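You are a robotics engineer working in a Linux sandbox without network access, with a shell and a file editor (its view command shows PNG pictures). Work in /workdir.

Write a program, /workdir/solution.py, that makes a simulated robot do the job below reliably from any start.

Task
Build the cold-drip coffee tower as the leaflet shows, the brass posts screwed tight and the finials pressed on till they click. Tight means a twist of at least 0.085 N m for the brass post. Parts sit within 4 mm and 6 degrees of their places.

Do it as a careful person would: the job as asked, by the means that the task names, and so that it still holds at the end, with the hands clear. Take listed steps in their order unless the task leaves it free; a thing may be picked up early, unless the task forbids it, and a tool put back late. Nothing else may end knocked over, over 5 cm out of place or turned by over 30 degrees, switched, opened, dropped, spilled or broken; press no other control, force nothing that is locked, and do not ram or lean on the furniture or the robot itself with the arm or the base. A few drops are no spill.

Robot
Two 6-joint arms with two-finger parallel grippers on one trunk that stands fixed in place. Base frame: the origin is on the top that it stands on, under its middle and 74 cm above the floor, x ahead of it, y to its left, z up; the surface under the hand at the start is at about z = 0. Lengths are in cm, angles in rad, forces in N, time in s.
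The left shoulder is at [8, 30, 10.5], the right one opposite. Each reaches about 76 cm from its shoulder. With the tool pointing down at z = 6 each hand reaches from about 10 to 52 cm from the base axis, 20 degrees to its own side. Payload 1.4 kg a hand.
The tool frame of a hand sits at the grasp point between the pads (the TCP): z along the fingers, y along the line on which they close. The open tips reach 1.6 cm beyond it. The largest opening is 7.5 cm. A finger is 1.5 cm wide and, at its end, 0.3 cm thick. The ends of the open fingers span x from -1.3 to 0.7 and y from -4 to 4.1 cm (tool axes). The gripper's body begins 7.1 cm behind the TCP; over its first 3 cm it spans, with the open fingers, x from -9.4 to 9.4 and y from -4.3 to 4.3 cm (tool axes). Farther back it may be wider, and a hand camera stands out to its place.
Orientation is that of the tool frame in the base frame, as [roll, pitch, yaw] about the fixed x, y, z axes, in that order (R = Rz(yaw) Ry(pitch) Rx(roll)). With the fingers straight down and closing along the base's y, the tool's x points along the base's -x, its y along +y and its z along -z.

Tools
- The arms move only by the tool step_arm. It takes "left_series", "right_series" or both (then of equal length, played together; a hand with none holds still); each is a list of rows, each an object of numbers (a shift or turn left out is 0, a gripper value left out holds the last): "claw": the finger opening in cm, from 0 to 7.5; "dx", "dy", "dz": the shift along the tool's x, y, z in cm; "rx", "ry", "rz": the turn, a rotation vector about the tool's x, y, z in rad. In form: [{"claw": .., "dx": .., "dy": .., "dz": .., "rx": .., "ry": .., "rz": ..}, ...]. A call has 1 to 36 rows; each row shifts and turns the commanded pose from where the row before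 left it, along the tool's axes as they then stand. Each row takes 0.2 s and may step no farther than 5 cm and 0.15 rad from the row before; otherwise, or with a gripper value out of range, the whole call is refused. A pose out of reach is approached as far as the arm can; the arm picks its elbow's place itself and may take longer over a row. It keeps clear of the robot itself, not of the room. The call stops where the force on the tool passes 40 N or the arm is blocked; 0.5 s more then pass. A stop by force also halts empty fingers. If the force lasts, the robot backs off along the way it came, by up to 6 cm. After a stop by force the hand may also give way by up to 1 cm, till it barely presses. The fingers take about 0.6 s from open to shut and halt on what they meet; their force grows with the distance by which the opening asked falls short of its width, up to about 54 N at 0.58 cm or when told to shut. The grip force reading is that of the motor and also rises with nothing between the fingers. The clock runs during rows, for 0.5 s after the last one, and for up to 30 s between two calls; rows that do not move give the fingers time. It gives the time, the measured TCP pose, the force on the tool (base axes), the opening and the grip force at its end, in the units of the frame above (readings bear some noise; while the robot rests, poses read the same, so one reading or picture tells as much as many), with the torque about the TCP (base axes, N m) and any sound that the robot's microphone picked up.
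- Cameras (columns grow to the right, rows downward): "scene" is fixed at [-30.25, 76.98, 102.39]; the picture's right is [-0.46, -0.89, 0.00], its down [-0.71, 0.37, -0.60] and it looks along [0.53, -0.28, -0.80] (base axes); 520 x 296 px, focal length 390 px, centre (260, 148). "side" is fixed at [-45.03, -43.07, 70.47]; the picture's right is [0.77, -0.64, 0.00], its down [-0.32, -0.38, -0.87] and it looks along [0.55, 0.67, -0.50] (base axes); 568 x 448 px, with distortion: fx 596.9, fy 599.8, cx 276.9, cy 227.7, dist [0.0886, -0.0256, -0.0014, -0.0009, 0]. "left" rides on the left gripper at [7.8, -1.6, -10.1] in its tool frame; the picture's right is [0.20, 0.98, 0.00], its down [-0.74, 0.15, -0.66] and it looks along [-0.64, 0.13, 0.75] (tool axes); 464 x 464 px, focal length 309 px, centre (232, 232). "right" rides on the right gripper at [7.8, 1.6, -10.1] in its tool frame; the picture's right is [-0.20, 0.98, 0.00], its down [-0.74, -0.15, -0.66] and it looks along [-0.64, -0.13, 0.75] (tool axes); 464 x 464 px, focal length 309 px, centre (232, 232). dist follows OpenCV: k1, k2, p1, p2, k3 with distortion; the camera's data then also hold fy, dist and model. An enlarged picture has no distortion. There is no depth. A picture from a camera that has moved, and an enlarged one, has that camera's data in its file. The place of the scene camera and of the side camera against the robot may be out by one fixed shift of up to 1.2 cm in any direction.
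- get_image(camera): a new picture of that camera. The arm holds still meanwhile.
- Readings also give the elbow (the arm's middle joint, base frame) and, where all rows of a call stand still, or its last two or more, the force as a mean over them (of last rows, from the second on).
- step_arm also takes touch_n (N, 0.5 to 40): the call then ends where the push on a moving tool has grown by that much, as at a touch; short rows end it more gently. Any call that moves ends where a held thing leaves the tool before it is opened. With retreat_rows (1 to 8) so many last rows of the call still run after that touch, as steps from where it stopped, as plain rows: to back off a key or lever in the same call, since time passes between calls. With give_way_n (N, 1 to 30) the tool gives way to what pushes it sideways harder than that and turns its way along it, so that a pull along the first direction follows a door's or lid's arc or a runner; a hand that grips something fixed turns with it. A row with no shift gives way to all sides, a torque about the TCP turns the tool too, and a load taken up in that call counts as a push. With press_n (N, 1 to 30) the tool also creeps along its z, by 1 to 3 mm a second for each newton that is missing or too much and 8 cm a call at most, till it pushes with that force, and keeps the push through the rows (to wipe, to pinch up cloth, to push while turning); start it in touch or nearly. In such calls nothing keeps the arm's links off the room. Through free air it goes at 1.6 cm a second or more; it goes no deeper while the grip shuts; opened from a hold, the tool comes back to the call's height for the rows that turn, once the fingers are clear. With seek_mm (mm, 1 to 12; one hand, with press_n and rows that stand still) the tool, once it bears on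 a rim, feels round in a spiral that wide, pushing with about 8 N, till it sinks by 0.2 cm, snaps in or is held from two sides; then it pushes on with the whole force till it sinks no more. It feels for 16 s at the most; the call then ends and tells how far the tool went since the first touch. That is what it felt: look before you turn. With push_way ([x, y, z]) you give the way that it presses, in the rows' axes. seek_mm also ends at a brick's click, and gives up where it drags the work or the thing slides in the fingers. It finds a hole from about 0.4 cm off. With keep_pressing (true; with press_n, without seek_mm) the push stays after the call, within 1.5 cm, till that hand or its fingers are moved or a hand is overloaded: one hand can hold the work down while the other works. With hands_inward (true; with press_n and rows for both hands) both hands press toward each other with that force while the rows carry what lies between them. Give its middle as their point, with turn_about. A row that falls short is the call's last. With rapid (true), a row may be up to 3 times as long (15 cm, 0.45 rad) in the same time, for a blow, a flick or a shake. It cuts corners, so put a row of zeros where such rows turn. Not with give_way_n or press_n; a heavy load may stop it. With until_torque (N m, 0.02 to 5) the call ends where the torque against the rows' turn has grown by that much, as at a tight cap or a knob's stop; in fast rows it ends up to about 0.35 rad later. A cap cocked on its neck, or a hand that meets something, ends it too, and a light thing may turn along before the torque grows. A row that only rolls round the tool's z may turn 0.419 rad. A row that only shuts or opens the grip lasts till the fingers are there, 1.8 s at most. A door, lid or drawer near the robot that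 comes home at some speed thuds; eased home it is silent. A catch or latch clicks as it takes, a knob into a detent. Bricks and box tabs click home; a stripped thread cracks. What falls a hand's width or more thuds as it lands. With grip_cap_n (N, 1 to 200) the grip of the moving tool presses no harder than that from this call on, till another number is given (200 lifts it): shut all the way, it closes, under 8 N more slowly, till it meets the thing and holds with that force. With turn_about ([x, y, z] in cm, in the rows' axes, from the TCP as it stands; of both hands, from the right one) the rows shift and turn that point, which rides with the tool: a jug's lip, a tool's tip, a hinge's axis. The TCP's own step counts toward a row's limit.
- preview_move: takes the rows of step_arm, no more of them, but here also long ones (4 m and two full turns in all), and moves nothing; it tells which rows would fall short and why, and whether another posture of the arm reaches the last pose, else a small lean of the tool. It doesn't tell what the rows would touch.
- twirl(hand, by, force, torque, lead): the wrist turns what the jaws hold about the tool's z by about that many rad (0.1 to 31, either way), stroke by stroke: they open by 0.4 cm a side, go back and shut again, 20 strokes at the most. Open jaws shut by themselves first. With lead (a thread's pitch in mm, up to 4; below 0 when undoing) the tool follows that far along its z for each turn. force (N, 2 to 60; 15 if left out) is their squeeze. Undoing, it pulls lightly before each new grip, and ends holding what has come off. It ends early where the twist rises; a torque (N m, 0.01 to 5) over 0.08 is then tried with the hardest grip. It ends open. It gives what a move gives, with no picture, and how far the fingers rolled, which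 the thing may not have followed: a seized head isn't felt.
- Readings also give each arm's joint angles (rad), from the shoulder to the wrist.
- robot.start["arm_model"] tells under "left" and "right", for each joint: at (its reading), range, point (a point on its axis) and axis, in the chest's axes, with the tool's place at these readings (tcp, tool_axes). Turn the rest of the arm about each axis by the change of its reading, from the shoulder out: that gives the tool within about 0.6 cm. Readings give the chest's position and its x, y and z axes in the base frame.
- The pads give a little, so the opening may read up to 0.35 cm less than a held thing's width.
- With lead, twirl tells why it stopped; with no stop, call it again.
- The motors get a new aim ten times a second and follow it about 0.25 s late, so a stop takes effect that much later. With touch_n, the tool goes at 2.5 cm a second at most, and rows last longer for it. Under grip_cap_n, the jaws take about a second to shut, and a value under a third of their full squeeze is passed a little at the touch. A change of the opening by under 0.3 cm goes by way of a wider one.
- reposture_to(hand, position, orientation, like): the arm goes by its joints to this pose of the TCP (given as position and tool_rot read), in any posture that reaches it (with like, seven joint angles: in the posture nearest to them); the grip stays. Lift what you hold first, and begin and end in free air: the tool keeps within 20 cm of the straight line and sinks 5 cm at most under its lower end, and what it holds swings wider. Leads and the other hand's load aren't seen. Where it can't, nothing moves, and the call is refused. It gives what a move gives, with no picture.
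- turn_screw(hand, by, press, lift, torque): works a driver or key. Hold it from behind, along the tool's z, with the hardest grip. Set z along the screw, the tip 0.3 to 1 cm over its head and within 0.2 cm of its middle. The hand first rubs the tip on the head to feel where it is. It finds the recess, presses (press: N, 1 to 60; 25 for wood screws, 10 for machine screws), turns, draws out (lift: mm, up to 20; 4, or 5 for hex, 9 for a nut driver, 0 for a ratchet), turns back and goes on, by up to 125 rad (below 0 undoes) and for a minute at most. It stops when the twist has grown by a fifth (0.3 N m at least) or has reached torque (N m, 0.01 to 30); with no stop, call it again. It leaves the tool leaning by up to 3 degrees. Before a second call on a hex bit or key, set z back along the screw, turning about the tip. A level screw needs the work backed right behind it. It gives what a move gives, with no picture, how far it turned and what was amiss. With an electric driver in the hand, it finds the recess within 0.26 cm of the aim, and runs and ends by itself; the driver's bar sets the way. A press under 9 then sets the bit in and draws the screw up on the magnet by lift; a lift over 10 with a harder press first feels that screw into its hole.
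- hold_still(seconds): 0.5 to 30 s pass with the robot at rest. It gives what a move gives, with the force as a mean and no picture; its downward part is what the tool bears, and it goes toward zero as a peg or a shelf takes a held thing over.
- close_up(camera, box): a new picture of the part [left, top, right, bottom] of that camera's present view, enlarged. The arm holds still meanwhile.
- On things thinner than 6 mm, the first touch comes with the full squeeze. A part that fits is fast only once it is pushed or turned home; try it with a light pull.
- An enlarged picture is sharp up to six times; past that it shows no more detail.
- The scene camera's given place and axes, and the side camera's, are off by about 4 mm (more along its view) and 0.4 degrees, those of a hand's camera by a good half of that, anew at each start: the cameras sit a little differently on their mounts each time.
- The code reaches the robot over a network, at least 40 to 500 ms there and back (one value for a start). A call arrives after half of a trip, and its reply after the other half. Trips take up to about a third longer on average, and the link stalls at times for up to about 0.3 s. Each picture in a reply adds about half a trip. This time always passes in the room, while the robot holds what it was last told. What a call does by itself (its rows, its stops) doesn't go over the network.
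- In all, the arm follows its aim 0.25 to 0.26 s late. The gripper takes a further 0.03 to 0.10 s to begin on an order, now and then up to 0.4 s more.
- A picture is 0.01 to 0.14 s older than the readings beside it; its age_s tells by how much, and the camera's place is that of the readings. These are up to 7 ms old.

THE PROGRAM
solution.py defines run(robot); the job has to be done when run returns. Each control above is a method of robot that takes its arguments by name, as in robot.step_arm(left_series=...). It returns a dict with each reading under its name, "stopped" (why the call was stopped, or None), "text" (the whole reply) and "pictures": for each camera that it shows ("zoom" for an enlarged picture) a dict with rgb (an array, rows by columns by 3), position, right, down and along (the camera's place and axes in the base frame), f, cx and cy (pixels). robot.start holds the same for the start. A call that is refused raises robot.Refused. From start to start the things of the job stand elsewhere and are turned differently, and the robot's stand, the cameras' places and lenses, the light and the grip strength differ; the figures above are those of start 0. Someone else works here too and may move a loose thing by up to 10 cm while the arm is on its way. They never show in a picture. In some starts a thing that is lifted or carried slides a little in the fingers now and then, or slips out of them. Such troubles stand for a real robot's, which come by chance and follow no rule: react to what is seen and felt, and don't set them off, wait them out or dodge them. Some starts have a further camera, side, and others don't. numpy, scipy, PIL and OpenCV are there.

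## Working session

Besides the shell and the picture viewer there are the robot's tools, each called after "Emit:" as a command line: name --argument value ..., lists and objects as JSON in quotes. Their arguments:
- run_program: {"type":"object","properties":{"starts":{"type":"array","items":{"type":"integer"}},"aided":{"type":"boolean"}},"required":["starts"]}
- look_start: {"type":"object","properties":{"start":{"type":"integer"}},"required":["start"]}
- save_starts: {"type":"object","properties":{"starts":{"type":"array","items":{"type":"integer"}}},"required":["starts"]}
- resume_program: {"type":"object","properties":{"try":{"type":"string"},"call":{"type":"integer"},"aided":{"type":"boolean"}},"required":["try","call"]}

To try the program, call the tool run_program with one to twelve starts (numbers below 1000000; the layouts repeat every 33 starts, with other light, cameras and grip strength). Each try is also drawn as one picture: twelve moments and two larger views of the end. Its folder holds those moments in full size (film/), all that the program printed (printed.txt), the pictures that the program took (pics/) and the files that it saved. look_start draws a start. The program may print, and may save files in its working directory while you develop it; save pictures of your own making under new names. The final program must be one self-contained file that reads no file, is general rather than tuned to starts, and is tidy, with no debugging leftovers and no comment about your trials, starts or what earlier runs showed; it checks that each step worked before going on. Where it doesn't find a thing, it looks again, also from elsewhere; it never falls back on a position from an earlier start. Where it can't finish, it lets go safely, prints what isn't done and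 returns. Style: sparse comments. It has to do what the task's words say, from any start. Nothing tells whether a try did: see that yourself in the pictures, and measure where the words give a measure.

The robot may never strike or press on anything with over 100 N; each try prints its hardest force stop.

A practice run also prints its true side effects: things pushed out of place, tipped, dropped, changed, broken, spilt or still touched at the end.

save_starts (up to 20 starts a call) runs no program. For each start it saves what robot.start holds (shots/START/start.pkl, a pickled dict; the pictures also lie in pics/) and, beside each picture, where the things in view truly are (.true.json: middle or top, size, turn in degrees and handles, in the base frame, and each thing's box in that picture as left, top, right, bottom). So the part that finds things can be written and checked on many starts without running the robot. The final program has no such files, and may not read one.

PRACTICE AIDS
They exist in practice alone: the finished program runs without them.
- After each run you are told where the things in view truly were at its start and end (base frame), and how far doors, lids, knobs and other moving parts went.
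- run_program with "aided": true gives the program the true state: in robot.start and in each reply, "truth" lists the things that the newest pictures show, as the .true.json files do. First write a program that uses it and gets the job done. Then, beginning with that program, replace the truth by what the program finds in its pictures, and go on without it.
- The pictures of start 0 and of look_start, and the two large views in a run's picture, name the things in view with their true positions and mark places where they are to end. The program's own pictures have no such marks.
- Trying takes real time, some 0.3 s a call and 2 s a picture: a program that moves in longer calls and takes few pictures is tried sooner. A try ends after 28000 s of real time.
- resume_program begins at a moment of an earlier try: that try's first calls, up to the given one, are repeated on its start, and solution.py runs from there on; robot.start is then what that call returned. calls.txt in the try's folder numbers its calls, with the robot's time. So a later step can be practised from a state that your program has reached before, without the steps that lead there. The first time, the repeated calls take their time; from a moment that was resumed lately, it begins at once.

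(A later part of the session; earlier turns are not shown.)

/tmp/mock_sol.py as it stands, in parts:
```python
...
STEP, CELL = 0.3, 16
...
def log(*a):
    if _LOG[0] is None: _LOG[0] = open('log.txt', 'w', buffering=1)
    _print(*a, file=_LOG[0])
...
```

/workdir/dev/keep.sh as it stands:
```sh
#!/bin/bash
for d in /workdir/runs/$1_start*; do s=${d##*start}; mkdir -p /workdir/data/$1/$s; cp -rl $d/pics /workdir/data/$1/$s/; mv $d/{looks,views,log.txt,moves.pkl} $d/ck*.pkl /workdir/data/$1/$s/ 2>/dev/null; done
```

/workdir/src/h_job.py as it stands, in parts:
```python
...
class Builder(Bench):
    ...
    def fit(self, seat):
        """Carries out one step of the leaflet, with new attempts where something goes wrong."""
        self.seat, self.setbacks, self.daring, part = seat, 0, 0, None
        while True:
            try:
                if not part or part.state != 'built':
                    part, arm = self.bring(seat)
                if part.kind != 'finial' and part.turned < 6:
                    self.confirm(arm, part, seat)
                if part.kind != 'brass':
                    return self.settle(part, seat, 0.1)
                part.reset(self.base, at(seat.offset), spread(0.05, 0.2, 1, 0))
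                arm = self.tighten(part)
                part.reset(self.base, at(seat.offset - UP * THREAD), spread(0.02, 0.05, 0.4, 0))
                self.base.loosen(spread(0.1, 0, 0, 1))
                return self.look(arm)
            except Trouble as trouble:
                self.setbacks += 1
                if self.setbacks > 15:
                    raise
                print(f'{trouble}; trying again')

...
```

Emit:
run_program --starts '[338,336,331,343,344,345,346,347]' --aided true

```text
start 338: the program ran to its end; ended at 867 s after 390 calls; force stops 0; side effects: none; picture: runs/039_start338/film.png
truly, at the start (base frame, cm): tall glass beaker middle [52.0, 24.1, 3.7], turned -104.0 degrees; beaker collar middle [22.9, 28.1, 0.9], turned 100.0 degrees; narrow coffee glass middle [38.1, -15.0, 3.3], turned -60.0 degrees; stemmed steel filter middle [12.5, 21.8, 1.9], turned 176.0 degrees; steel drip spreader middle [18.7, -12.6, 0.9], turned -151.0 degrees; wide water glass middle [11.7, 8.4, 3.6], turned 168.0 degrees; wooden water lid middle [49.5, 3.8, 0.9], turned 120.0 degrees; brass drip valve middle [26.2, 63.1, 5.8], turned -93.0 degrees; round deck middle [40.8, 46.4, 1.9], turned -97.0 degrees; round deck middle [42.8, 63.3, 1.9], turned -97.0 degrees; black post middle [22.6, 45.8, 6.3], turned -93.0 degrees; black post middle [22.8, 51.3, 6.3], turned -93.0 degrees; black post middle [23.1, 56.8, 6.3], turned -93.0 degrees; brass post middle [28.2, 45.5, 6.7], turned -93.0 degrees; brass finial middle [10.7, 45.0, 1.1], turned 49.0 degrees; brass post middle [28.4, 51.0, 6.7], turned -93.0 degrees
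truly, at the end (base frame, cm): tall glass beaker middle [36.4, 27.0, 4.9], turned -99.0 degrees; beaker collar middle [12.0, 33.0, 0.9], turned 162.0 degrees; narrow coffee glass middle [38.1, -15.0, 3.3], turned -60.0 degrees; stemmed steel filter middle [30.5, 2.5, 1.9], turned 145.0 degrees; steel drip spreader middle [18.7, -12.6, 0.9], turned -151.0 degrees; wide water glass middle [11.7, 8.4, 3.6], turned 168.0 degrees; wooden water lid middle [49.5, 3.8, 0.9], turned 120.0 degrees; brass drip valve middle [26.2, 63.1, 5.8], turned -93.0 degrees; round deck middle [40.8, 46.4, 1.9], turned -97.0 degrees; round deck middle [42.8, 63.3, 1.9], turned -97.0 degrees; black post middle [22.6, 45.8, 6.3], turned -93.0 degrees; black post middle [22.8, 51.3, 6.3], turned -93.0 degrees; black post middle [23.1, 56.8, 6.3], turned -93.0 degrees; brass post middle [41.9, 27.0, 8.3], turned -114.0 degrees; brass finial middle [11.3, 55.1, 1.1], turned -36.0 degrees; brass post middle [33.7, 22.2, 8.3], turned -174.0 degrees
Stopped: no way to carry the collar
steps 4 calls 386 pics 99 cpu 168

start 336: the program ran to its end; ended at 1672 s after 651 calls; force stops 0; side effects: none; picture: runs/039_start336/film.png
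truly, at the start (base frame, cm): tall glass beaker middle [33.3, 17.9, 3.7], turned -138.0 degrees; beaker collar middle [14.3, 50.8, 0.9], turned 3.0 degrees; narrow coffee glass middle [54.5, 38.1, 3.3], turned 77.0 degrees; stemmed steel filter middle [15.5, 37.8, 1.9], turned -165.0 degrees; steel drip spreader middle [50.3, 27.4, 0.9], turned 29.0 degrees; wide water glass middle [18.9, 6.7, 3.6], turned -24.0 degrees; wooden water lid middle [30.5, 6.5, 0.9], turned 154.0 degrees; brass drip valve middle [26.2, 71.5, 5.8], turned -89.0 degrees; round deck middle [42.3, 54.5, 1.9], turned -89.0 degrees; round deck middle [41.9, 71.5, 1.9], turned -89.0 degrees; black post middle [23.7, 54.0, 6.3], turned -89.0 degrees; black post middle [23.6, 59.5, 6.3], turned -89.0 degrees; black post middle [23.5, 65.0, 6.3], turned -89.0 degrees; brass post middle [29.3, 54.1, 6.7], turned -89.0 degrees; brass finial middle [13.0, 43.7, 1.1], turned -156.0 degrees; brass post middle [29.2, 59.6, 6.7], turned -89.0 degrees
truly, at the end (base frame, cm): tall glass beaker middle [36.5, 36.9, 4.9], turned -115.0 degrees; beaker collar middle [36.5, 37.0, 8.8], turned 34.0 degrees; narrow coffee glass middle [36.6, 36.9, 14.3], turned 30.0 degrees; stemmed steel filter middle [36.6, 36.9, 14.9], turned 111.0 degrees; steel drip spreader middle [34.3, 32.8, 14.6], turned 25.0 degrees; wide water glass middle [18.9, 6.7, 3.6], turned -24.0 degrees; wooden water lid middle [30.5, 6.5, 0.9], turned 154.0 degrees; brass drip valve middle [26.2, 71.5, 5.8], turned -89.0 degrees; round deck middle [36.5, 36.9, 12.1], turned -90.0 degrees; round deck middle [41.9, 71.5, 1.9], turned -89.0 degrees; black post middle [23.7, 54.0, 6.3], turned -89.0 degrees; black post middle [23.6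, 59.5, 6.3], turned -89.0 degrees; black post middle [23.5, 65.0, 6.3], turned -89.0 degrees; brass post middle [42.0, 37.0, 8.3], turned -121.0 degrees; brass finial middle [13.0, 43.7, 1.1], turned -156.0 degrees; brass post middle [33.7, 41.7, 8.3], turned -138.0 degrees
File "solution.py", line 2633, in f
    if s.n > CFG['calls'] or s.pics > CFG['pics'] or time.process_time() - _T0[0] > CFG['cpu']: raise KeyError('dev cap')
                                                                                                ^^^^^^^^^^^^^^^^^^^^^^^^^
KeyError: 'dev cap'

steps 8 calls 647 pics 239 cpu 503

start 331: the program ran to its end; ended at 1352 s after 539 calls; force stops 0; side effects: none; picture: runs/039_start331/film.png
truly, at the start (base frame, cm): tall glass beaker middle [50.5, 21.7, 3.7], turned -16.0 degrees; beaker collar middle [22.2, -13.9, 0.9], turned -6.0 degrees; narrow coffee glass middle [56.7, 0.0, 3.3], turned 110.0 degrees; stemmed steel filter middle [21.0, 4.4, 1.9], turned -23.0 degrees; steel drip spreader middle [47.9, -22.6, 0.9], turned 9.0 degrees; wide water glass middle [10.4, 1.0, 3.6], turned -130.0 degrees; wooden water lid middle [42.9, 1.1, 0.9], turned 125.0 degrees; brass drip valve middle [29.4, 50.7, 5.8], turned -91.0 degrees; round deck middle [44.1, 37.7, 1.9], turned -94.0 degrees; round deck middle [45.1, 54.7, 1.9], turned -94.0 degrees; black post middle [26.2, 33.3, 6.3], turned -91.0 degrees; black post middle [26.3, 38.8, 6.3], turned -91.0 degrees; black post middle [26.5, 44.3, 6.3], turned -91.0 degrees; brass post middle [31.8, 33.2, 6.7], turned -91.0 degrees; brass post middle [31.9, 38.7, 6.7], turned -91.0 degrees; brass finial middle [15.0, 19.3, 1.1], turned 8.0 degrees
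truly, at the end (base frame, cm): tall glass beaker middle [36.4, 17.0, 4.9], turned 2.0 degrees; beaker collar middle [45.2, 3.8, 2.0], turned -70.0 degrees; narrow coffee glass middle [56.7, 0.0, 3.3], turned 110.0 degrees; stemmed steel filter middle [21.0, 4.4, 1.9], turned -23.0 degrees; steel drip spreader middle [47.9, -22.6, 0.9], turned 9.0 degrees; wide water glass middle [10.4, 1.0, 3.6], turned -130.0 degrees; wooden water lid middle [42.9, 1.1, 0.9], turned 125.0 degrees; brass drip valve middle [29.4, 50.7, 5.8], turned -91.0 degrees; round deck middle [44.1, 37.7, 1.9], turned -94.0 degrees; round deck middle [45.2, 54.7, 1.9], turned -93.0 degrees; black post middle [26.2, 33.3, 6.3], turned -91.0 degrees; black post middle [26.3, 38.8, 6.3], turned -91.0 degrees; black post middle [26.5, 44.3, 6.3], turned -91.0 degrees; brass post middle [42.0, 17.0, 8.3], turned -117.0 degrees; brass post middle [33.7, 12.2, 8.3], turned -138.0 degrees; brass finial middle [15.0, 19.3, 1.1], turned 8.0 degrees
Stopped: no way to carry the collar
steps 4 calls 535 pics 168 cpu 444

start 343: the program ran to its end; ended at 1414 s after 563 calls; force stops 0; side effects: none; picture: runs/039_start343/film.png
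truly, at the start (base frame, cm): tall glass beaker middle [30.0, 21.4, 3.7], turned -138.0 degrees; beaker collar middle [49.2, 7.9, 0.9], turned 4.0 degrees; narrow coffee glass middle [64.1, 23.1, 3.3], turned -50.0 degrees; stemmed steel filter middle [17.4, 29.1, 1.9], turned -56.0 degrees; steel drip spreader middle [35.2, -1.5, 0.9], turned 7.0 degrees; wide water glass middle [12.9, 17.9, 3.6], turned -123.0 degrees; wooden water lid middle [21.5, 0.1, 0.9], turned -80.0 degrees; brass drip valve middle [25.6, 72.5, 5.8], turned -88.0 degrees; round deck middle [40.8, 56.8, 1.9], turned -88.0 degrees; round deck middle [40.2, 73.8, 1.9], turned -88.0 degrees; black post middle [23.3, 54.9, 6.3], turned -88.0 degrees; black post middle [23.1, 60.4, 6.3], turned -88.0 degrees; black post middle [23.0, 65.9, 6.3], turned -88.0 degrees; brass post middle [28.9, 55.1, 6.7], turned -88.0 degrees; brass finial middle [40.4, 24.9, 1.1], turned -109.0 degrees; brass post middle [28.7, 60.6, 6.7], turned -88.0 degrees
truly, at the end (base frame, cm): tall glass beaker middle [36.6, 37.0, 4.9], turned -120.0 degrees; beaker collar middle [29.4, 44.1, 2.1], turned 111.0 degrees; narrow coffee glass middle [64.1, 23.1, 3.3], turned -50.0 degrees; stemmed steel filter middle [17.4, 29.1, 1.9], turned -56.0 degrees; steel drip spreader middle [35.2, -1.5, 0.9], turned 7.0 degrees; wide water glass middle [12.9, 17.9, 3.6], turned -123.0 degrees; wooden water lid middle [21.5, 0.1, 0.9], turned -80.0 degrees; brass drip valve middle [25.6, 72.5, 5.8], turned -88.0 degrees; round deck middle [40.8, 56.8, 1.9], turned -88.0 degrees; round deck middle [40.2, 73.8, 1.9], turned -88.0 degrees; black post middle [23.3, 54.9, 6.3], turned -88.0 degrees; black post middle [6.5, 60.0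, 5.5], turned -48.0 degrees; black post middle [23.0, 65.9, 6.3], turned -88.0 degrees; brass post middle [42.0, 37.0, 8.3], turned -95.0 degrees; brass finial middle [40.4, 24.9, 1.1], turned -109.0 degrees; brass post middle [33.7, 41.7, 8.3], turned -138.0 degrees
File "solution.py", line 2633, in f
    if s.n > CFG['calls'] or s.pics > CFG['pics'] or time.process_time() - _T0[0] > CFG['cpu']: raise KeyError('dev cap')
                                                                                                ^^^^^^^^^^^^^^^^^^^^^^^^^
KeyError: 'dev cap'

steps 4 calls 559 pics 196 cpu 501

start 344: the program ran to its end; ended at 1103 s after 463 calls; force stops 0; side effects: none; picture: runs/039_start344/film.png
truly, at the start (base frame, cm): tall glass beaker middle [42.3, -1.9, 3.7], turned 118.0 degrees; beaker collar middle [13.6, -9.6, 0.9], turned -100.0 degrees; narrow coffee glass middle [11.4, 6.4, 3.3], turned 170.0 degrees; stemmed steel filter middle [51.1, -13.6, 1.9], turned 55.0 degrees; steel drip spreader middle [33.7, -18.2, 0.9], turned 115.0 degrees; wide water glass middle [51.9, 5.6, 3.6], turned 35.0 degrees; wooden water lid middle [32.3, -1.6, 0.9], turned -33.0 degrees; brass drip valve middle [20.4, 51.3, 5.8], turned -75.0 degrees; round deck middle [41.2, 38.8, 1.9], turned -96.0 degrees; round deck middle [43.0, 55.7, 1.9], turned -96.0 degrees; black post middle [22.2, 33.6, 6.3], turned -75.0 degrees; black post middle [20.8, 38.9, 6.3], turned -75.0 degrees; black post middle [19.4, 44.3, 6.3], turned -75.0 degrees; brass post middle [27.6, 35.1, 6.7], turned -75.0 degrees; brass finial middle [48.0, 15.5, 1.1], turned 44.0 degrees; brass post middle [26.2, 40.4, 6.7], turned -75.0 degrees
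truly, at the end (base frame, cm): tall glass beaker middle [36.3, 17.0, 4.9], turned 158.0 degrees; beaker collar middle [36.2, 16.9, 8.8], turned -27.0 degrees; narrow coffee glass middle [36.3, 16.9, 14.3], turned -137.0 degrees; stemmed steel filter middle [36.2, 17.0, 14.9], turned 60.0 degrees; steel drip spreader middle [40.8, 13.4, 3.3], turned 57.0 degrees; wide water glass middle [16.4, 2.5, 3.6], turned 59.0 degrees; wooden water lid middle [32.3, -1.6, 0.9], turned -33.0 degrees; brass drip valve middle [20.4, 51.3, 5.8], turned -75.0 degrees; round deck middle [36.4, 16.9, 12.1], turned -90.0 degrees; round deck middle [43.0, 55.7, 1.9], turned -96.0 degrees; black post middle [22.2, 33.6, 6.3], turned -75.0 degrees; black post middle [20.8, 38.9, 6.3], turned -75.0 degrees; black post middle [19.4, 44.3, 6.3], turned -75.0 degrees; brass post middle [41.9, 17.0, 8.3], turned -108.0 degrees; brass finial middle [11.6, -7.0, 1.1], turned 21.0 degrees; brass post middle [33.7, 12.2, 8.3], turned -138.0 degrees
Stopped: no way to carry the spreader
steps 8 calls 459 pics 114 cpu 215

start 345: the program ran to its end; ended at 1574 s after 682 calls; force stops 0; side effects: none; picture: runs/039_start345/film.png
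truly, at the start (base frame, cm): tall glass beaker middle [37.6, -14.7, 3.7], turned 21.0 degrees; beaker collar middle [21.6, 20.4, 0.9], turned 67.0 degrees; narrow coffee glass middle [26.6, -15.9, 3.3], turned -179.0 degrees; stemmed steel filter middle [0.1, 15.3, 1.9], turned -109.0 degrees; steel drip spreader middle [0.1, -13.9, 0.9], turned 64.0 degrees; wide water glass middle [24.4, 7.4, 3.6], turned 159.0 degrees; wooden water lid middle [18.1, -7.3, 0.9], turned -70.0 degrees; brass drip valve middle [53.0, 44.8, 5.8], turned -129.0 degrees; round deck middle [55.8, 22.0, 1.9], turned -130.0 degrees; round deck middle [66.8, 34.9, 1.9], turned -130.0 degrees; black post middle [39.8, 32.9, 6.3], turned -129.0 degrees; black post middle [43.3, 37.2, 6.3], turned -129.0 degrees; black post middle [46.7, 41.5, 6.3], turned -129.0 degrees; brass post middle [44.2, 29.4, 6.7], turned -129.0 degrees; brass finial middle [36.5, -2.7, 1.1], turned -179.0 degrees; brass post middle [47.6, 33.7, 6.7], turned -129.0 degrees
truly, at the end (base frame, cm): tall glass beaker middle [37.7, 14.6, 4.9], turned 102.0 degrees; beaker collar middle [37.8, 14.6, 8.8], turned 117.0 degrees; narrow coffee glass middle [37.7, 14.6, 14.3], turned -134.0 degrees; stemmed steel filter middle [37.7, 14.6, 14.9], turned 27.0 degrees; steel drip spreader middle [34.1, 5.7, 2.4], turned 171.0 degrees; wide water glass middle [24.4, 7.4, 3.6], turned 159.0 degrees; wooden water lid middle [18.1, -7.3, 0.9], turned -70.0 degrees; brass drip valve middle [53.0, 44.8, 5.8], turned -129.0 degrees; round deck middle [37.8, 14.6, 12.1], turned -135.0 degrees; round deck middle [66.8, 34.9, 1.9], turned -130.0 degrees; black post middle [39.8, 32.9, 6.3], turned -129.0 degrees; black post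 middle [43.3, 37.2, 6.3], turned -129.0 degrees; black post middle [46.7, 41.5, 6.3], turned -129.0 degrees; brass post middle [41.7, 10.6, 8.3], turned -143.0 degrees; brass finial middle [36.5, -2.7, 1.1], turned -179.0 degrees; brass post middle [39.3, 19.9, 8.3], turned -129.0 degrees
File "solution.py", line 2633, in f
    if s.n > CFG['calls'] or s.pics > CFG['pics'] or time.process_time() - _T0[0] > CFG['cpu']: raise KeyError('dev cap')
                                                                                                ^^^^^^^^^^^^^^^^^^^^^^^^^
KeyError: 'dev cap'

steps 8 calls 678 pics 224 cpu 500

start 346: the program ran to its end; ended at 1401 s after 586 calls; force stops 0; side effects: none; picture: runs/039_start346/film.png
truly, at the start (base frame, cm): tall glass beaker middle [35.2, -13.0, 3.7], turned -7.0 degrees; beaker collar middle [15.1, -8.9, 0.9], turned 150.0 degrees; narrow coffee glass middle [58.1, -19.3, 3.3], turned -88.0 degrees; stemmed steel filter middle [14.6, -33.2, 1.9], turned 39.0 degrees; steel drip spreader middle [53.6, -30.1, 0.9], turned 49.0 degrees; wide water glass middle [5.0, -15.5, 3.6], turned -41.0 degrees; wooden water lid middle [25.8, -7.5, 0.9], turned -130.0 degrees; brass drip valve middle [28.9, 37.8, 5.8], turned -94.0 degrees; round deck middle [43.7, 26.0, 1.9], turned -90.0 degrees; round deck middle [43.7, 43.0, 1.9], turned -90.0 degrees; black post middle [24.8, 20.6, 6.3], turned -94.0 degrees; black post middle [25.2, 26.0, 6.3], turned -94.0 degrees; black post middle [25.6, 31.5, 6.3], turned -94.0 degrees; brass post middle [30.4, 20.2, 6.7], turned -94.0 degrees; brass finial middle [43.1, -5.6, 1.1], turned -58.0 degrees; brass post middle [30.8, 25.6, 6.7], turned -94.0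 degrees
truly, at the end (base frame, cm): tall glass beaker middle [36.5, 7.0, 4.9], turned 102.0 degrees; beaker collar middle [36.5, 6.9, 8.8], turned -21.0 degrees; narrow coffee glass middle [36.5, 7.2, 14.3], turned -46.0 degrees; stemmed steel filter middle [36.5, 7.1, 14.9], turned -148.0 degrees; steel drip spreader middle [11.8, -26.3, 0.9], turned 33.0 degrees; wide water glass middle [35.6, -26.4, 3.6], turned -65.0 degrees; wooden water lid middle [25.8, -7.5, 0.9], turned -130.0 degrees; brass drip valve middle [28.9, 37.8, 5.8], turned -94.0 degrees; round deck middle [36.5, 7.1, 12.1], turned -90.0 degrees; round deck middle [43.7, 43.0, 1.9], turned -90.0 degrees; black post middle [24.8, 20.6, 6.3], turned -94.0 degrees; black post middle [25.2, 26.0, 6.3], turned -94.0 degrees; black post middle [25.6, 31.5, 6.3], turned -94.0 degrees; brass post middle [33.7, 11.8, 8.3], turned -102.0 degrees; brass finial middle [43.1, -5.6, 1.1], turned -58.0 degrees; brass post middle [42.0, 7.1, 8.3], turned -114.0 degrees
Stopped: no way to carry the spreader
steps 8 calls 582 pics 143 cpu 255

start 347: the program ran to its end; ended at 1400 s after 573 calls; force stops 0; side effects: none; picture: runs/039_start347/film.png
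truly, at the start (base frame, cm): tall glass beaker middle [52.0, 16.5, 3.7], turned 117.0 degrees; beaker collar middle [13.1, 16.0, 0.9], turned 65.0 degrees; narrow coffee glass middle [41.1, 9.7, 3.3], turned 24.0 degrees; stemmed steel filter middle [11.4, 5.6, 1.9], turned 98.0 degrees; steel drip spreader middle [40.2, -9.5, 0.9], turned 161.0 degrees; wide water glass middle [16.7, -12.0, 3.6], turned 48.0 degrees; wooden water lid middle [25.9, -0.8, 0.9], turned -29.0 degrees; brass drip valve middle [22.2, 58.5, 5.8], turned -105.0 degrees; round deck middle [42.3, 46.4, 1.9], turned -91.0 degrees; round deck middle [42.5, 63.4, 1.9], turned -91.0 degrees; black post middle [14.9, 42.3, 6.3], turned -105.0 degrees; black post middle [16.3, 47.6, 6.3], turned -105.0 degrees; black post middle [17.8, 52.9, 6.3], turned -105.0 degrees; brass post middle [20.3, 40.8, 6.7], turned -105.0 degrees; brass finial middle [48.2, 36.2, 1.1], turned 37.0 degrees; brass post middle [21.7, 46.1, 6.7], turned -105.0 degrees
truly, at the end (base frame, cm): tall glass beaker middle [36.4, 27.0, 4.9], turned 135.0 degrees; beaker collar middle [36.5, 27.0, 8.8], turned 168.0 degrees; narrow coffee glass middle [36.4, 27.1, 14.3], turned 48.0 degrees; stemmed steel filter middle [36.5, 27.0, 14.9], turned 145.0 degrees; steel drip spreader middle [36.5, 27.0, 17.8], turned -45.0 degrees; wide water glass middle [16.7, -12.0, 3.6], turned 48.0 degrees; wooden water lid middle [25.9, -0.8, 0.9], turned -29.0 degrees; brass drip valve middle [22.2, 58.5, 5.8], turned -105.0 degrees; round deck middle [36.4, 27.0, 12.1], turned -90.0 degrees; round deck middle [42.5, 63.4, 1.9], turned -91.0 degrees; black post middle [14.9, 42.3, 6.3], turned -105.0 degrees; black post middle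 [16.3, 47.6, 6.3], turned -105.0 degrees; black post middle [17.8, 52.9, 6.3], turned -105.0 degrees; brass post middle [33.7, 31.8, 8.3], turned -153.0 degrees; brass finial middle [48.2, 36.2, 1.1], turned 37.0 degrees; brass post middle [42.0, 27.0, 8.3], turned -174.0 degrees
steps 9 calls 569 pics 161 cpu 236
```

```bash
cd /workdir && bash dev/keep.sh 039; for s in 331 336 338 343; do echo "=== $s"; grep -E "^STEP [4-9]|INJECT|FORCED|^##|> (take|set_down|push) |  loose |heard" data/039/$s/log.txt | awk '/^STEP/{on=($2==4||$2==8)} on' | sed 's/; trying again//; s/cost[0-9.]* //' | cut -c1-110 | awk '/ loose /{k=$0; sub(/.*true/,"",k); t=$0; sub(/.*tilt /,"",t); sub(/ .*/,"",t); k=k int((t+10)/20); if(k==last)next; last=k} {print}' | uniq -c | sed 's/^ *1 //' | head -60; done
```

```text
=== 331
STEP 4 collar call 329 t 690.0 cpu 51
 > take St(l collar h-66 lean28 at [ 22.33 -13.93   0.01])
 > set_down St(l collar h-30 lean29 at [36.31 17.05  7.93])
INJECT collar [27.63  1.85 19.39] u 0.41
   338 t707 step l n1 claw 6.3  [28.61, 4.23, 21.59] F [0.3, -0.5, -2.0] Tz -0.03 w 6.26 0.0  heard: thud
## the collar slipped out of the fingers
      loose collar [25.75  3.43  0.86] tilt 179 true [25.8, 3.4, 0.9] 180
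 > take St(r collar h-30 lean140 at [25.75  3.42  1.7 ]) tilt180
 > set_down St(r collar h120 lean140 at [21.62 -7.93  2.78]) tilt90
 > take St(l collar h-60 lean-70 at [21.62 -7.93  2.78]) tilt90
      loose collar [21.21 -7.    2.77] tilt 90 true [21.1, -6.9, 2.7] 90
 > set_down St(l collar h60 lean-70 at [ 30.8 -16.8   1.3]) tilt35
 > take St(l collar h-52 lean28 at [ 30.8 -16.8   0. ])
      loose collar [ 30.51 -17.26   0.84] tilt 1 true [30.4, -17.2, 0.9] 0
 > set_down St(l collar h-36 lean29 at [36.31 17.06  7.92])
INJECT collar [37.75 13.71 16.59] u 0.83
## the collar slipped out of the fingers
      loose collar [36.99 26.24  5.11] tilt 90 true [45.2, 3.8, 2.0] 38
      loose collar [46.08 33.36  3.64] tilt 178 true [45.2, 3.8, 2.0] 38
      loose collar [52.31 17.11  2.8 ] tilt 90 true [45.2, 3.8, 2.0] 38
      loose collar [21.53 37.19  3.4 ] tilt 68 true [45.2, 3.8, 2.0] 38
      loose collar [33.17 30.56  2.78] tilt 90 true [45.2, 3.8, 2.0] 38
      loose collar [25.91 33.5   3.14] tilt 88 true [45.2, 3.8, 2.0] 38
      loose collar [44.59 19.26  5.19] tilt 90 true [45.2, 3.8, 2.0] 38
      loose collar [43.95 24.01  3.1 ] tilt 88 true [45.2, 3.8, 2.0] 38
FORCED PUSH
     14 ## no way to carry the collar
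=== 336
STEP 4 collar call 220 t 571.8 cpu 32
 > take St(l collar h72 lean28 at [14.67 51.09  0.  ])
 > set_down St(l collar h35 lean28 at [36.66 36.88  7.96])
INJECT collar [22.13 38.73 21.45] u 0.50
   229 t592 step l n1 claw 6.2  [22.07, 37.9, 23.96] F [-0.9, -0.1, -1.5] Tz -0.09 w 6.15 0.1  heard: thud
## the collar slipped out of the fingers
      loose collar [29.57 47.22  0.82] tilt 0 true [29.3, 47.2, 0.9] 0
 > take St(l collar h-36 lean28 at [29.57 47.22  0.  ])
 > set_down St(l collar h35 lean28 at [36.66 36.9   7.95])
INJECT collar [29.53 47.28  9.33] u 0.00
   242 t618 step l n1 claw 6.3  [29.09, 47.42, 12.12] F [-0.5, 0.8, -0.8] Tz -0.03 w 6.34 0.0  heard: thud
## the collar slipped out of the fingers
      loose collar [29.5  47.12  0.82] tilt 0 true [29.2, 47.1, 0.9] 0
FORCED PUSH
 > push Part(collar [29.49 47.12 -0.02] tilt 0.3)   [-0.87 -0.5   0.  ]
## pushed
      loose collar [25.9  44.68  0.78] tilt 0 true [25.6, 44.6, 0.9] 0
 > take St(l collar h-6 lean34 at [25.9  44.68  0.  ])
 > set_down St(l collar h35 lean34 at [36.66 36.88  7.94])
STEP 8 spreader call 356 t 817.6 cpu 59
 > take St(l spreader h0 lean22 at [50.45 27.2   0.  ])
 > set_down St(l spreader h-6 lean22 at [36.66 36.9  16.97])
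INJECT spreader [34.08 32.24 22.11] u 0.81
## the spreader slipped out of the fingers
      loose spreader [36.57 33.59  5.28] tilt 89 true [34.2, 32.9, 14.6] 51
      loose spreader [33.93 35.65  4.8 ] tilt 92 true [34.2, 32.9, 14.6] 51
      loose spreader [36.35 36.84 17.8 ] tilt 0 true [34.2, 32.9, 14.6] 51
 > take St(l spreader h36 lean22 at [36.71 36.94 15.98])
 > set_down St(l spreader h-0 lean22 at [36.76 36.91 16.96])
INJECT spreader [36.66 36.96 20.56] u 0.75
## the spreader slipped out of the fingers
      loose spreader [36.24 40.46  4.52] tilt 90 true [34.3, 32.8, 14.6] 53
      loose spreader [36.81 33.16  4.97] tilt 89 true [34.3, 32.8, 14.6] 53
      loose spreader [35.67 40.56  5.37] tilt 90 true [34.3, 32.8, 14.6] 53
      loose spreader [33.81 39.    4.61] tilt 88 true [34.3, 32.8, 14.6] 53
      loose spreader [22.71 51.08  3.48] tilt 90 true [34.3, 32.8, 14.6] 53
      loose spreader [39.92 36.8  15.44] tilt 87 true [34.3, 32.8, 14.6] 53
## the spreader is not found
      loose spreader [63.97 46.74  2.19] tilt 90 true [34.3, 32.8, 14.6] 53
## the spreader is not found
=== 338
STEP 4 collar call 262 t 563.1 cpu 41
 > take St(l collar h18 lean10 at [23.06 28.11  0.  ])
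 > set_down St(l collar h-0 lean10 at [36.6  26.97  7.93])
INJECT collar [28.88 28.04 16.35] u 0.77
   271 t580 step l n1 claw 6.2  [28.64, 27.81, 19.01] F [2.2, 0.1, 1.8] Tz 0.05 w 6.09 0.1  heard: thud
## the collar slipped out of the fingers
      loose collar [28.83 28.17  3.22] tilt 0 true [28.6, 28.2, 3.3] 0
 > take St(l collar h12 lean40 at [28.83 28.17  2.38])
 > set_down St(l collar h36 lean40 at [36.61 26.97  7.93])
INJECT collar [32.19 31.4  21.98] u 0.70
   285 t604 step l n1 claw 6.1  [31.92, 30.84, 24.81] F [-1.5, 0.7, -1.6] Tz -0.03 w 6.16 0.0  heard: thud
## the collar slipped out of the fingers
      loose collar [56.45 47.31  2.47] tilt 88 true [12.0, 33.0, 0.9] 0
      loose collar [39.47 15.35  2.81] tilt 90 true [12.0, 33.0, 0.9] 0
      loose collar [12.13 33.1   0.8 ] tilt 0 true [12.0, 33.0, 0.9] 0
FORCED PUSH
      2 ## no way to carry the collar
 > take St(l finial h102 lean4 at [10.91 45.04  0.01])
 > set_down St(l finial h18 lean4 at [11.6 55.2  0. ])
## no way to carry the collar
 > take St(l filter h-18 lean4 at [12.67 21.82 -0.02])
 > set_down St(l filter h-48 lean4 at [30.8  2.4  0. ])
## no way to carry the collar
      loose finial [11.56 55.18  1.1 ] tilt 0 true [11.3, 55.1, 1.1] 0
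## no way to carry the collar
      loose collar [12.19 33.1   0.83] tilt 0 true [12.0, 33.0, 0.9] 0
      loose finial [11.56 55.18  1.1 ] tilt 0 true [11.3, 55.1, 1.1] 0
## no way to carry the collar
      loose collar [12.19 33.09  0.83] tilt 0 true [12.0, 33.0, 0.9] 0
      6 ## no way to carry the collar
      loose finial [11.56 55.18  1.1 ] tilt 0 true [11.3, 55.1, 1.1] 0
## no way to carry the collar
      loose collar [12.19 33.09  0.83] tilt 1 true [12.0, 33.0, 0.9] 0
## no way to carry the collar
      loose finial [11.56 55.18  1.1 ] tilt 0 true [11.3, 55.1, 1.1] 0
=== 343
STEP 4 collar call 243 t 531.4 cpu 38
 > take St(l collar h-30 lean28 at [49.24  7.77  0.  ])
 > set_down St(l collar h30 lean28 at [36.79 36.98  7.96])
INJECT collar [39.98 33.76 16.24] u 0.78
## the collar slipped out of the fingers
      loose collar [46.44 26.58  0.85] tilt 180 true [46.2, 26.6, 0.9] 180
 > take St(l collar h-96 lean140 at [46.45 26.57  1.69]) tilt180
 > set_down St(l collar h0 lean140 at [29.96 12.    2.78]) tilt90
 > take St(l collar h0 lean70 at [29.96 12.    2.78]) tilt89
      loose collar [31.22 11.58  2.78] tilt 90 true [31.2, 11.6, 2.8] 90
 > set_down St(l collar h102 lean70 at [11.6  60.    0.96]) tilt25
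 > take St(l collar h102 lean34 at [11.6 60.   0. ])
      loose collar [11.58 60.01  0.83] tilt 0 true [11.2, 59.8, 0.9] 0
 > set_down St(l collar h30 lean34 at [36.78 36.99  7.94])
INJECT collar [32.55 42.37 21.14] u 0.72
   301 t644 step l n1 claw 6.2  [32.12, 42.1, 23.64] F [0.8, 0.7, 1.2] Tz 0.0 w 6.2 0.1  heard: thud
## the collar slipped out of the fingers
      loose collar [27.73 63.04  2.78] tilt 90 true [29.4, 44.1, 2.1] 45
FORCED PUSH
## no way to carry the collar
      loose collar [23.   61.88  3.24] tilt 89 true [29.4, 44.1, 2.1] 45
      loose collar [21.96 57.06  3.85] tilt 95 true [29.4, 44.1, 2.1] 45
## no way to carry the collar
      loose collar [33.96 41.71  5.17] tilt 89 true [29.4, 44.1, 2.1] 45
      loose collar [26.39 68.77  2.7 ] tilt 90 true [29.4, 44.1, 2.1] 45
      loose collar [27.59 73.76  3.2 ] tilt 87 true [29.4, 44.1, 2.1] 45
      loose collar [21.84 63.91  3.56] tilt 90 true [29.4, 44.1, 2.1] 45
      loose collar [20.82 61.48  3.86] tilt 110 true [29.4, 44.1, 2.1] 45
      loose collar [30.16 77.21  2.95] tilt 90 true [29.4, 44.1, 2.1] 45
 > take St(l black h73 lean34 at [23.51 60.51  0.78])
 > set_down St(l black h114 lean34 at [ 6.8 60.   0. ])
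## no way to carry the collar
      loose black [ 6.81 60.03  5.5 ] tilt 0 true [6.5, 60.0, 5.5] 0
      loose collar [23.36 55.21  2.89] tilt 90 true [29.4, 44.1, 2.1] 45
## no way to carry the black
      loose black [ 6.83 60.08  5.51] tilt 0 true [6.5, 60.0, 5.5] 0
      loose collar [ 6.48 62.24  2.68] tilt 90 true [29.4, 44.1, 2.1] 45
      loose black [ 6.83 60.1   5.5 ] tilt 0 true [6.5, 60.0, 5.5] 0
      loose collar [ 6.48 62.24  2.68] tilt 90 true [29.4, 44.1, 2.1] 45
      loose black [ 6.83 60.11  5.5 ] tilt 0 true [6.5, 60.0, 5.5] 0
      loose collar [ 5.82 61.5   1.8 ] tilt 90 true [29.4, 44.1, 2.1] 45
      loose black [ 6.83 60.1   5.5 ] tilt 0 true [6.5, 60.0, 5.5] 0
      loose collar [ 5.82 61.5   1.8 ] tilt 90 true [29.4, 44.1, 2.1] 45
      loose black [ 6.83 60.1   5.49] tilt 0 true [6.5, 60.0, 5.5] 0
      loose collar [33.74 84.3   2.42] tilt 90 true [29.4, 44.1, 2.1] 45
      loose black [ 6.83 60.11  5.49] tilt 0 true [6.5, 60.0, 5.5] 0
      loose collar [22.24 58.07  3.04] tilt 90 true [29.4, 44.1, 2.1] 45
      loose black [ 6.83 60.11  5.49] tilt 0 true [6.5, 60.0, 5.5] 0
      loose collar [ 5.32 61.84  2.84] tilt 90 true [29.4, 44.1, 2.1] 45
      loose black [ 6.83 60.11  5.49] tilt 0 true [6.5, 60.0, 5.5] 0
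      loose collar [ 5.32 61.84  2.84] tilt 90 true [29.4, 44.1, 2.1] 45
      loose black [ 6.83 60.11  5.49] tilt 0 true [6.5, 60.0, 5.5] 0
      loose collar [24.32 68.11  3.04] tilt 90 true [29.4, 44.1, 2.1] 45
      loose black [ 6.83 60.11  5.49] tilt 0 true [6.5, 60.0, 5.5] 0
      loose collar [ 6.46 62.09  2.19] tilt 90 true [29.4, 44.1, 2.1] 45
      loose black [ 6.83 60.11  5.49] tilt 0 true [6.5, 60.0, 5.5] 0
      loose collar [ 4.78 60.77  2.68] tilt 90 true [29.4, 44.1, 2.1] 45
      loose black [ 6.83 60.11  5.49] tilt 0 true [6.5, 60.0, 5.5] 0
      loose collar [ 6.49 62.18  2.39] tilt 90 true [29.4, 44.1, 2.1] 45
      loose black [ 6.83 60.11  5.49] tilt 0 true [6.5, 60.0, 5.5] 0
```

```bash
cd /workdir && cat > dev/story.sh <<'E'
#!/bin/bash
# story.sh RUN 'steps-regex' maxlines S...
r=$1; k=$2; n=$3; shift 3
for s in "$@"; do echo "=== $s"; grep -E "^STEP|INJECT|FORCED|^##|> (take|set_down|push) |  loose " /workdir/data/$r/$s/log.txt | awk -v k="^($k)$" '/^STEP/{on=($2~k); kind=$3} on && !(/ loose / && $2!=kind)' | sed 's/; trying again//; s/cost[0-9.]* //; s/^ *//' | cut -c1-100 | awk '/^loose /{k=$0; sub(/.*true/,"",k); t=$0; sub(/.*tilt /,"",t); sub(/ .*/,"",t); k=k int((t+10)/20); if(k==last)next; last=k} {print}' | uniq -c | sed 's/^ *1 //' | head -$n; done
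E
bash dev/story.sh 039 '4|8' 44 344 345 346 347
```

```text
=== 344
STEP 4 collar call 234 t 563.9 cpu 34
> take St(l collar h-84 lean10 at [13.64 -9.58  0.01])
> set_down St(l collar h-0 lean11 at [36.43 17.04  7.93])
INJECT collar [36.55 17.92 18.72] u 0.56
## the collar slipped out of the fingers
loose collar [36.85 17.    9.09] tilt 15 true [36.8, 17.0, 9.2] 16
> take St(l collar h-1 lean0 at [37.   17.07  8.33])
> set_down St(l collar h-0 lean-0 at [36.38 17.08  7.94])
INJECT collar [36.68 17.13 15.43] u 0.51
## the collar slipped out of the fingers
loose collar [36.2  16.98  8.69] tilt 1 true [36.2, 16.9, 8.8] 0
STEP 8 spreader call 360 t 819.9 cpu 90
> take St(l spreader h-66 lean28 at [ 33.7  -18.26   0.  ])
> set_down St(l spreader h-18 lean28 at [36.46 17.05 16.94])
INJECT spreader [39.61  9.15 20.7 ] u 0.61
## the spreader slipped out of the fingers
loose spreader [69.98 20.53  2.18] tilt 90 true [40.8, 13.4, 3.3] 0
loose spreader [40.85 13.43  3.23] tilt 1 true [40.8, 13.4, 3.3] 0
      2 ## no way to carry the spreader
> take St(l wide h-84 lean28 at [51.93  5.59  0.04])
> set_down St(l wide h-60 lean28 at [16.4  2.4  0. ])
## no way to carry the spreader
> take St(l finial h-66 lean16 at [50.27 19.17  0.  ])
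> set_down St(l finial h-84 lean16 at [11.6 -7.2  0. ])
     11 ## no way to carry the spreader
=== 345
STEP 4 collar call 262 t 557.6 cpu 40
> take St(l collar h-72 lean28 at [21.51 20.45  0.  ])
> set_down St(l collar h-9 lean28 at [37.69 14.65  7.95])
INJECT collar [22.85 17.21 20.13] u 0.44
## the collar slipped out of the fingers
loose collar [13.86 24.26  0.82] tilt 0 true [14.0, 24.2, 0.9] 0
> take St(l collar h-0 lean-16 at [13.86 24.26  0.  ])
> set_down St(l collar h93 lean-15 at [37.67 14.64  7.95])
INJECT collar [35.23 15.8  15.98] u 0.90
## the collar slipped out of the fingers
loose collar [27.41 20.41  0.83] tilt 180 true [27.5, 20.3, 0.9] 180
FORCED PUSH
> push Part(collar [27.4  20.41  1.67] tilt 179.8)   [-0.87 -0.5   0.  ]
## pushed
> take St(l collar h-156 lean140 at [23.7  18.29  1.68]) tilt180
> set_down St(l collar h0 lean140 at [29.96 45.6   2.78]) tilt90
> take St(l collar h-0 lean70 at [29.96 45.6   2.78]) tilt90
loose collar [31.02 47.71  2.77] tilt 90 true [31.2, 47.6, 2.8] 90
## the collar has to be taken in another way
> take St(l collar h1 lean70 at [30.18 47.7   2.78]) tilt90
> set_down St(l collar h69 lean70 at [21.2  50.4   0.96]) tilt25
> take St(l collar h58 lean34 at [21.2 50.4  0. ])
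loose collar [21.51 50.85  0.84] tilt 0 true [21.6, 50.9, 0.9] 0
> set_down St(l collar h57 lean34 at [30.8 45.6  0. ])
## the collar has to be taken anew
> take St(l collar h45 lean22 at [30.8 45.6  0. ])
loose collar [30.91 45.67  0.84] tilt 0 true [31.1, 45.6, 0.9] 0
> set_down St(l collar h39 lean23 at [37.63 14.58  7.93])
STEP 8 spreader call 453 t 878.0 cpu 84
> take St(l spreader h-144 lean34 at [ -0.06 -14.04   0.  ])
> set_down St(l spreader h-39 lean35 at [37.61 14.62 16.93])
INJECT spreader [34.99  7.41 21.15] u 0.41
## the spreader slipped out of the fingers
loose spreader [66.09 -6.45  2.44] tilt 89 true [34.1, 5.7, 2.4] 123
loose spreader [33.76  4.67  2.47] tilt 5 true [34.1, 5.7, 2.4] 123
## the spreader is not found
loose spreader [41.81 19.97  4.75] tilt 90 true [34.1, 5.7, 2.4] 123
loose spreader [57.53 19.19  3.19] tilt 87 true [34.1, 5.7, 2.4] 123
loose spreader [40.39 16.92  4.59] tilt 90 true [34.1, 5.7, 2.4] 123
## the spreader is not found
loose spreader [64.86 -5.25  1.93] tilt 89 true [34.1, 5.7, 2.4] 123
=== 346
STEP 4 collar call 268 t 640.2 cpu 38
> take St(l collar h-72 lean28 at [15.11 -9.01  0.  ])
> set_down St(l collar h-30 lean29 at [36.46  6.96  7.93])
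INJECT collar [33.81  6.19 19.89] u 0.70
## the collar slipped out of the fingers
loose collar [25.09  4.95  0.88] tilt 180 true [25.1, 5.0, 0.9] 180
> take St(r collar h174 lean140 at [25.1   4.94  1.72]) tilt180
> set_down St(r collar h30 lean139 at [15.67 -2.82  2.78]) tilt90
> take St(l collar h-150 lean-48 at [15.67 -2.82  2.78]) tilt89
loose collar [15.19  0.1   2.83] tilt 89 true [15.2, 0.2, 2.8] 90
## the collar has to be taken in another way
> take St(l collar h-151 lean-48 at [14.46 -0.31  2.82]) tilt89
loose collar [15.16  0.11  2.83] tilt 90 true [15.2, 0.2, 2.8] 90
> set_down St(l collar h-132 lean-48 at [21.2   7.2   0.47]) tilt12
> take St(l collar h-78 lean34 at [21.2  7.2  0. ])
loose collar [21.69  7.12  0.83] tilt 1 true [21.7, 7.2, 0.9] 0
> set_down St(l collar h-42 lean35 at [36.42  6.95  7.92])
INJECT collar [29.8   5.97 14.76] u 0.51
## the collar slipped out of the fingers
loose collar [29.95  5.88  3.2 ] tilt 1 true [30.0, 6.0, 3.3] 0
FORCED PUSH
> push Part(collar [29.95  5.89  2.36] tilt 0.6)   [-0. -1.  0.]
## pushed
loose collar [30.07  2.88  3.26] tilt 2 true [30.1, 2.9, 3.3] 0
> take St(l collar h-0 lean34 at [30.07  2.89  2.42])
> set_down St(l collar h-36 lean35 at [36.43  6.96  7.92])
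STEP 8 spreader call 479 t 1086.7 cpu 119
> take St(r spreader h0 lean34 at [ 53.56 -30.15   0.  ])
> set_down St(r spreader h72 lean34 at [36.43  7.05 16.94])
INJECT spreader [38.96 -3.62 22.4 ] u 0.71
## the spreader slipped out of the fingers
loose spreader [ 11.78 -26.53   0.75] tilt 0 true [11.8, -26.3, 0.9] 0
      3 ## no way to carry the spreader
> take St(r wide h66 lean4 at [  4.94 -15.62   0.01])
> set_down St(r wide h42 lean4 at [ 35.6 -26.4   0. ])
     11 ## no way to carry the spreader
=== 347
STEP 4 collar call 283 t 721.4 cpu 57
> take St(l collar h-42 lean10 at [13.21 15.74  0.  ])
> set_down St(l collar h0 lean11 at [36.51 26.79  7.95])
INJECT collar [34.68 28.97 17.71] u 0.62
## the collar slipped out of the fingers
loose collar [35.62 25.25  9.43] tilt 0 true [35.5, 25.5, 9.5] 0
> take St(l collar h42 lean10 at [35.62 25.25  8.59])
> set_down St(l collar h0 lean11 at [36.51 26.78  7.93])
INJECT collar [35.77 25.77 15.58] u 0.46
## the collar slipped out of the fingers
loose collar [36.37 26.61  8.88] tilt 8 true [36.2, 26.7, 9.2] 21
loose collar [46.78 30.52  4.7 ] tilt 90 true [36.2, 26.7, 9.2] 21
loose collar [41.65 26.58  5.57] tilt 88 true [36.2, 26.7, 9.2] 21
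loose collar [50.92 34.33  2.78] tilt 90 true [36.2, 26.7, 9.2] 21
loose collar [54.18 46.85  2.66] tilt 89 true [36.2, 26.7, 9.2] 21
loose collar [36.3  26.46  9.13] tilt 21 true [36.2, 26.7, 9.2] 21
FORCED PUSH
> take St(l collar h57 lean56 at [36.15 26.2   8.35])
> set_down St(l collar h36 lean56 at [36.51 26.75  7.95])
STEP 8 spreader call 496 t 1240.3 cpu 215
> take St(l spreader h-54 lean22 at [40.4  -9.69  0.  ])
> set_down St(l spreader h0 lean22 at [36.53 26.78 16.93])
INJECT spreader [43.8   8.96 16.63] u 0.46
## the spreader slipped out of the fingers
loose spreader [43.88  8.89  0.69] tilt 0 true [43.6, 9.2, 0.9] 0
> take St(l spreader h-42 lean28 at [43.87  8.89  0.  ])
## the spreader slipped out of the fingers
loose spreader [45.43 10.22  0.81] tilt 0 true [45.3, 10.4, 0.9] 0
> take St(l spreader h-18 lean16 at [45.43 10.22  0.  ])
> set_down St(l spreader h-24 lean17 at [36.52 26.79 16.95])
INJECT spreader [30.32 19.3  23.04] u 0.61
## the spreader slipped out of the fingers
loose spreader [28.84 10.35  0.77] tilt 1 true [28.7, 10.6, 0.9] 0
FORCED PUSH
> push Part(spreader [28.84 10.36 -0.07] tilt 0.5)   [ 0.97 -0.26  0.  ]
## pushed
loose spreader [32.64  9.63  0.82] tilt 0 true [32.5, 9.9, 0.9] 0
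> take St(l spreader h-54 lean22 at [32.64  9.63  0.  ])
> set_down St(l spreader h6 lean22 at [36.53 26.79 16.95])
```

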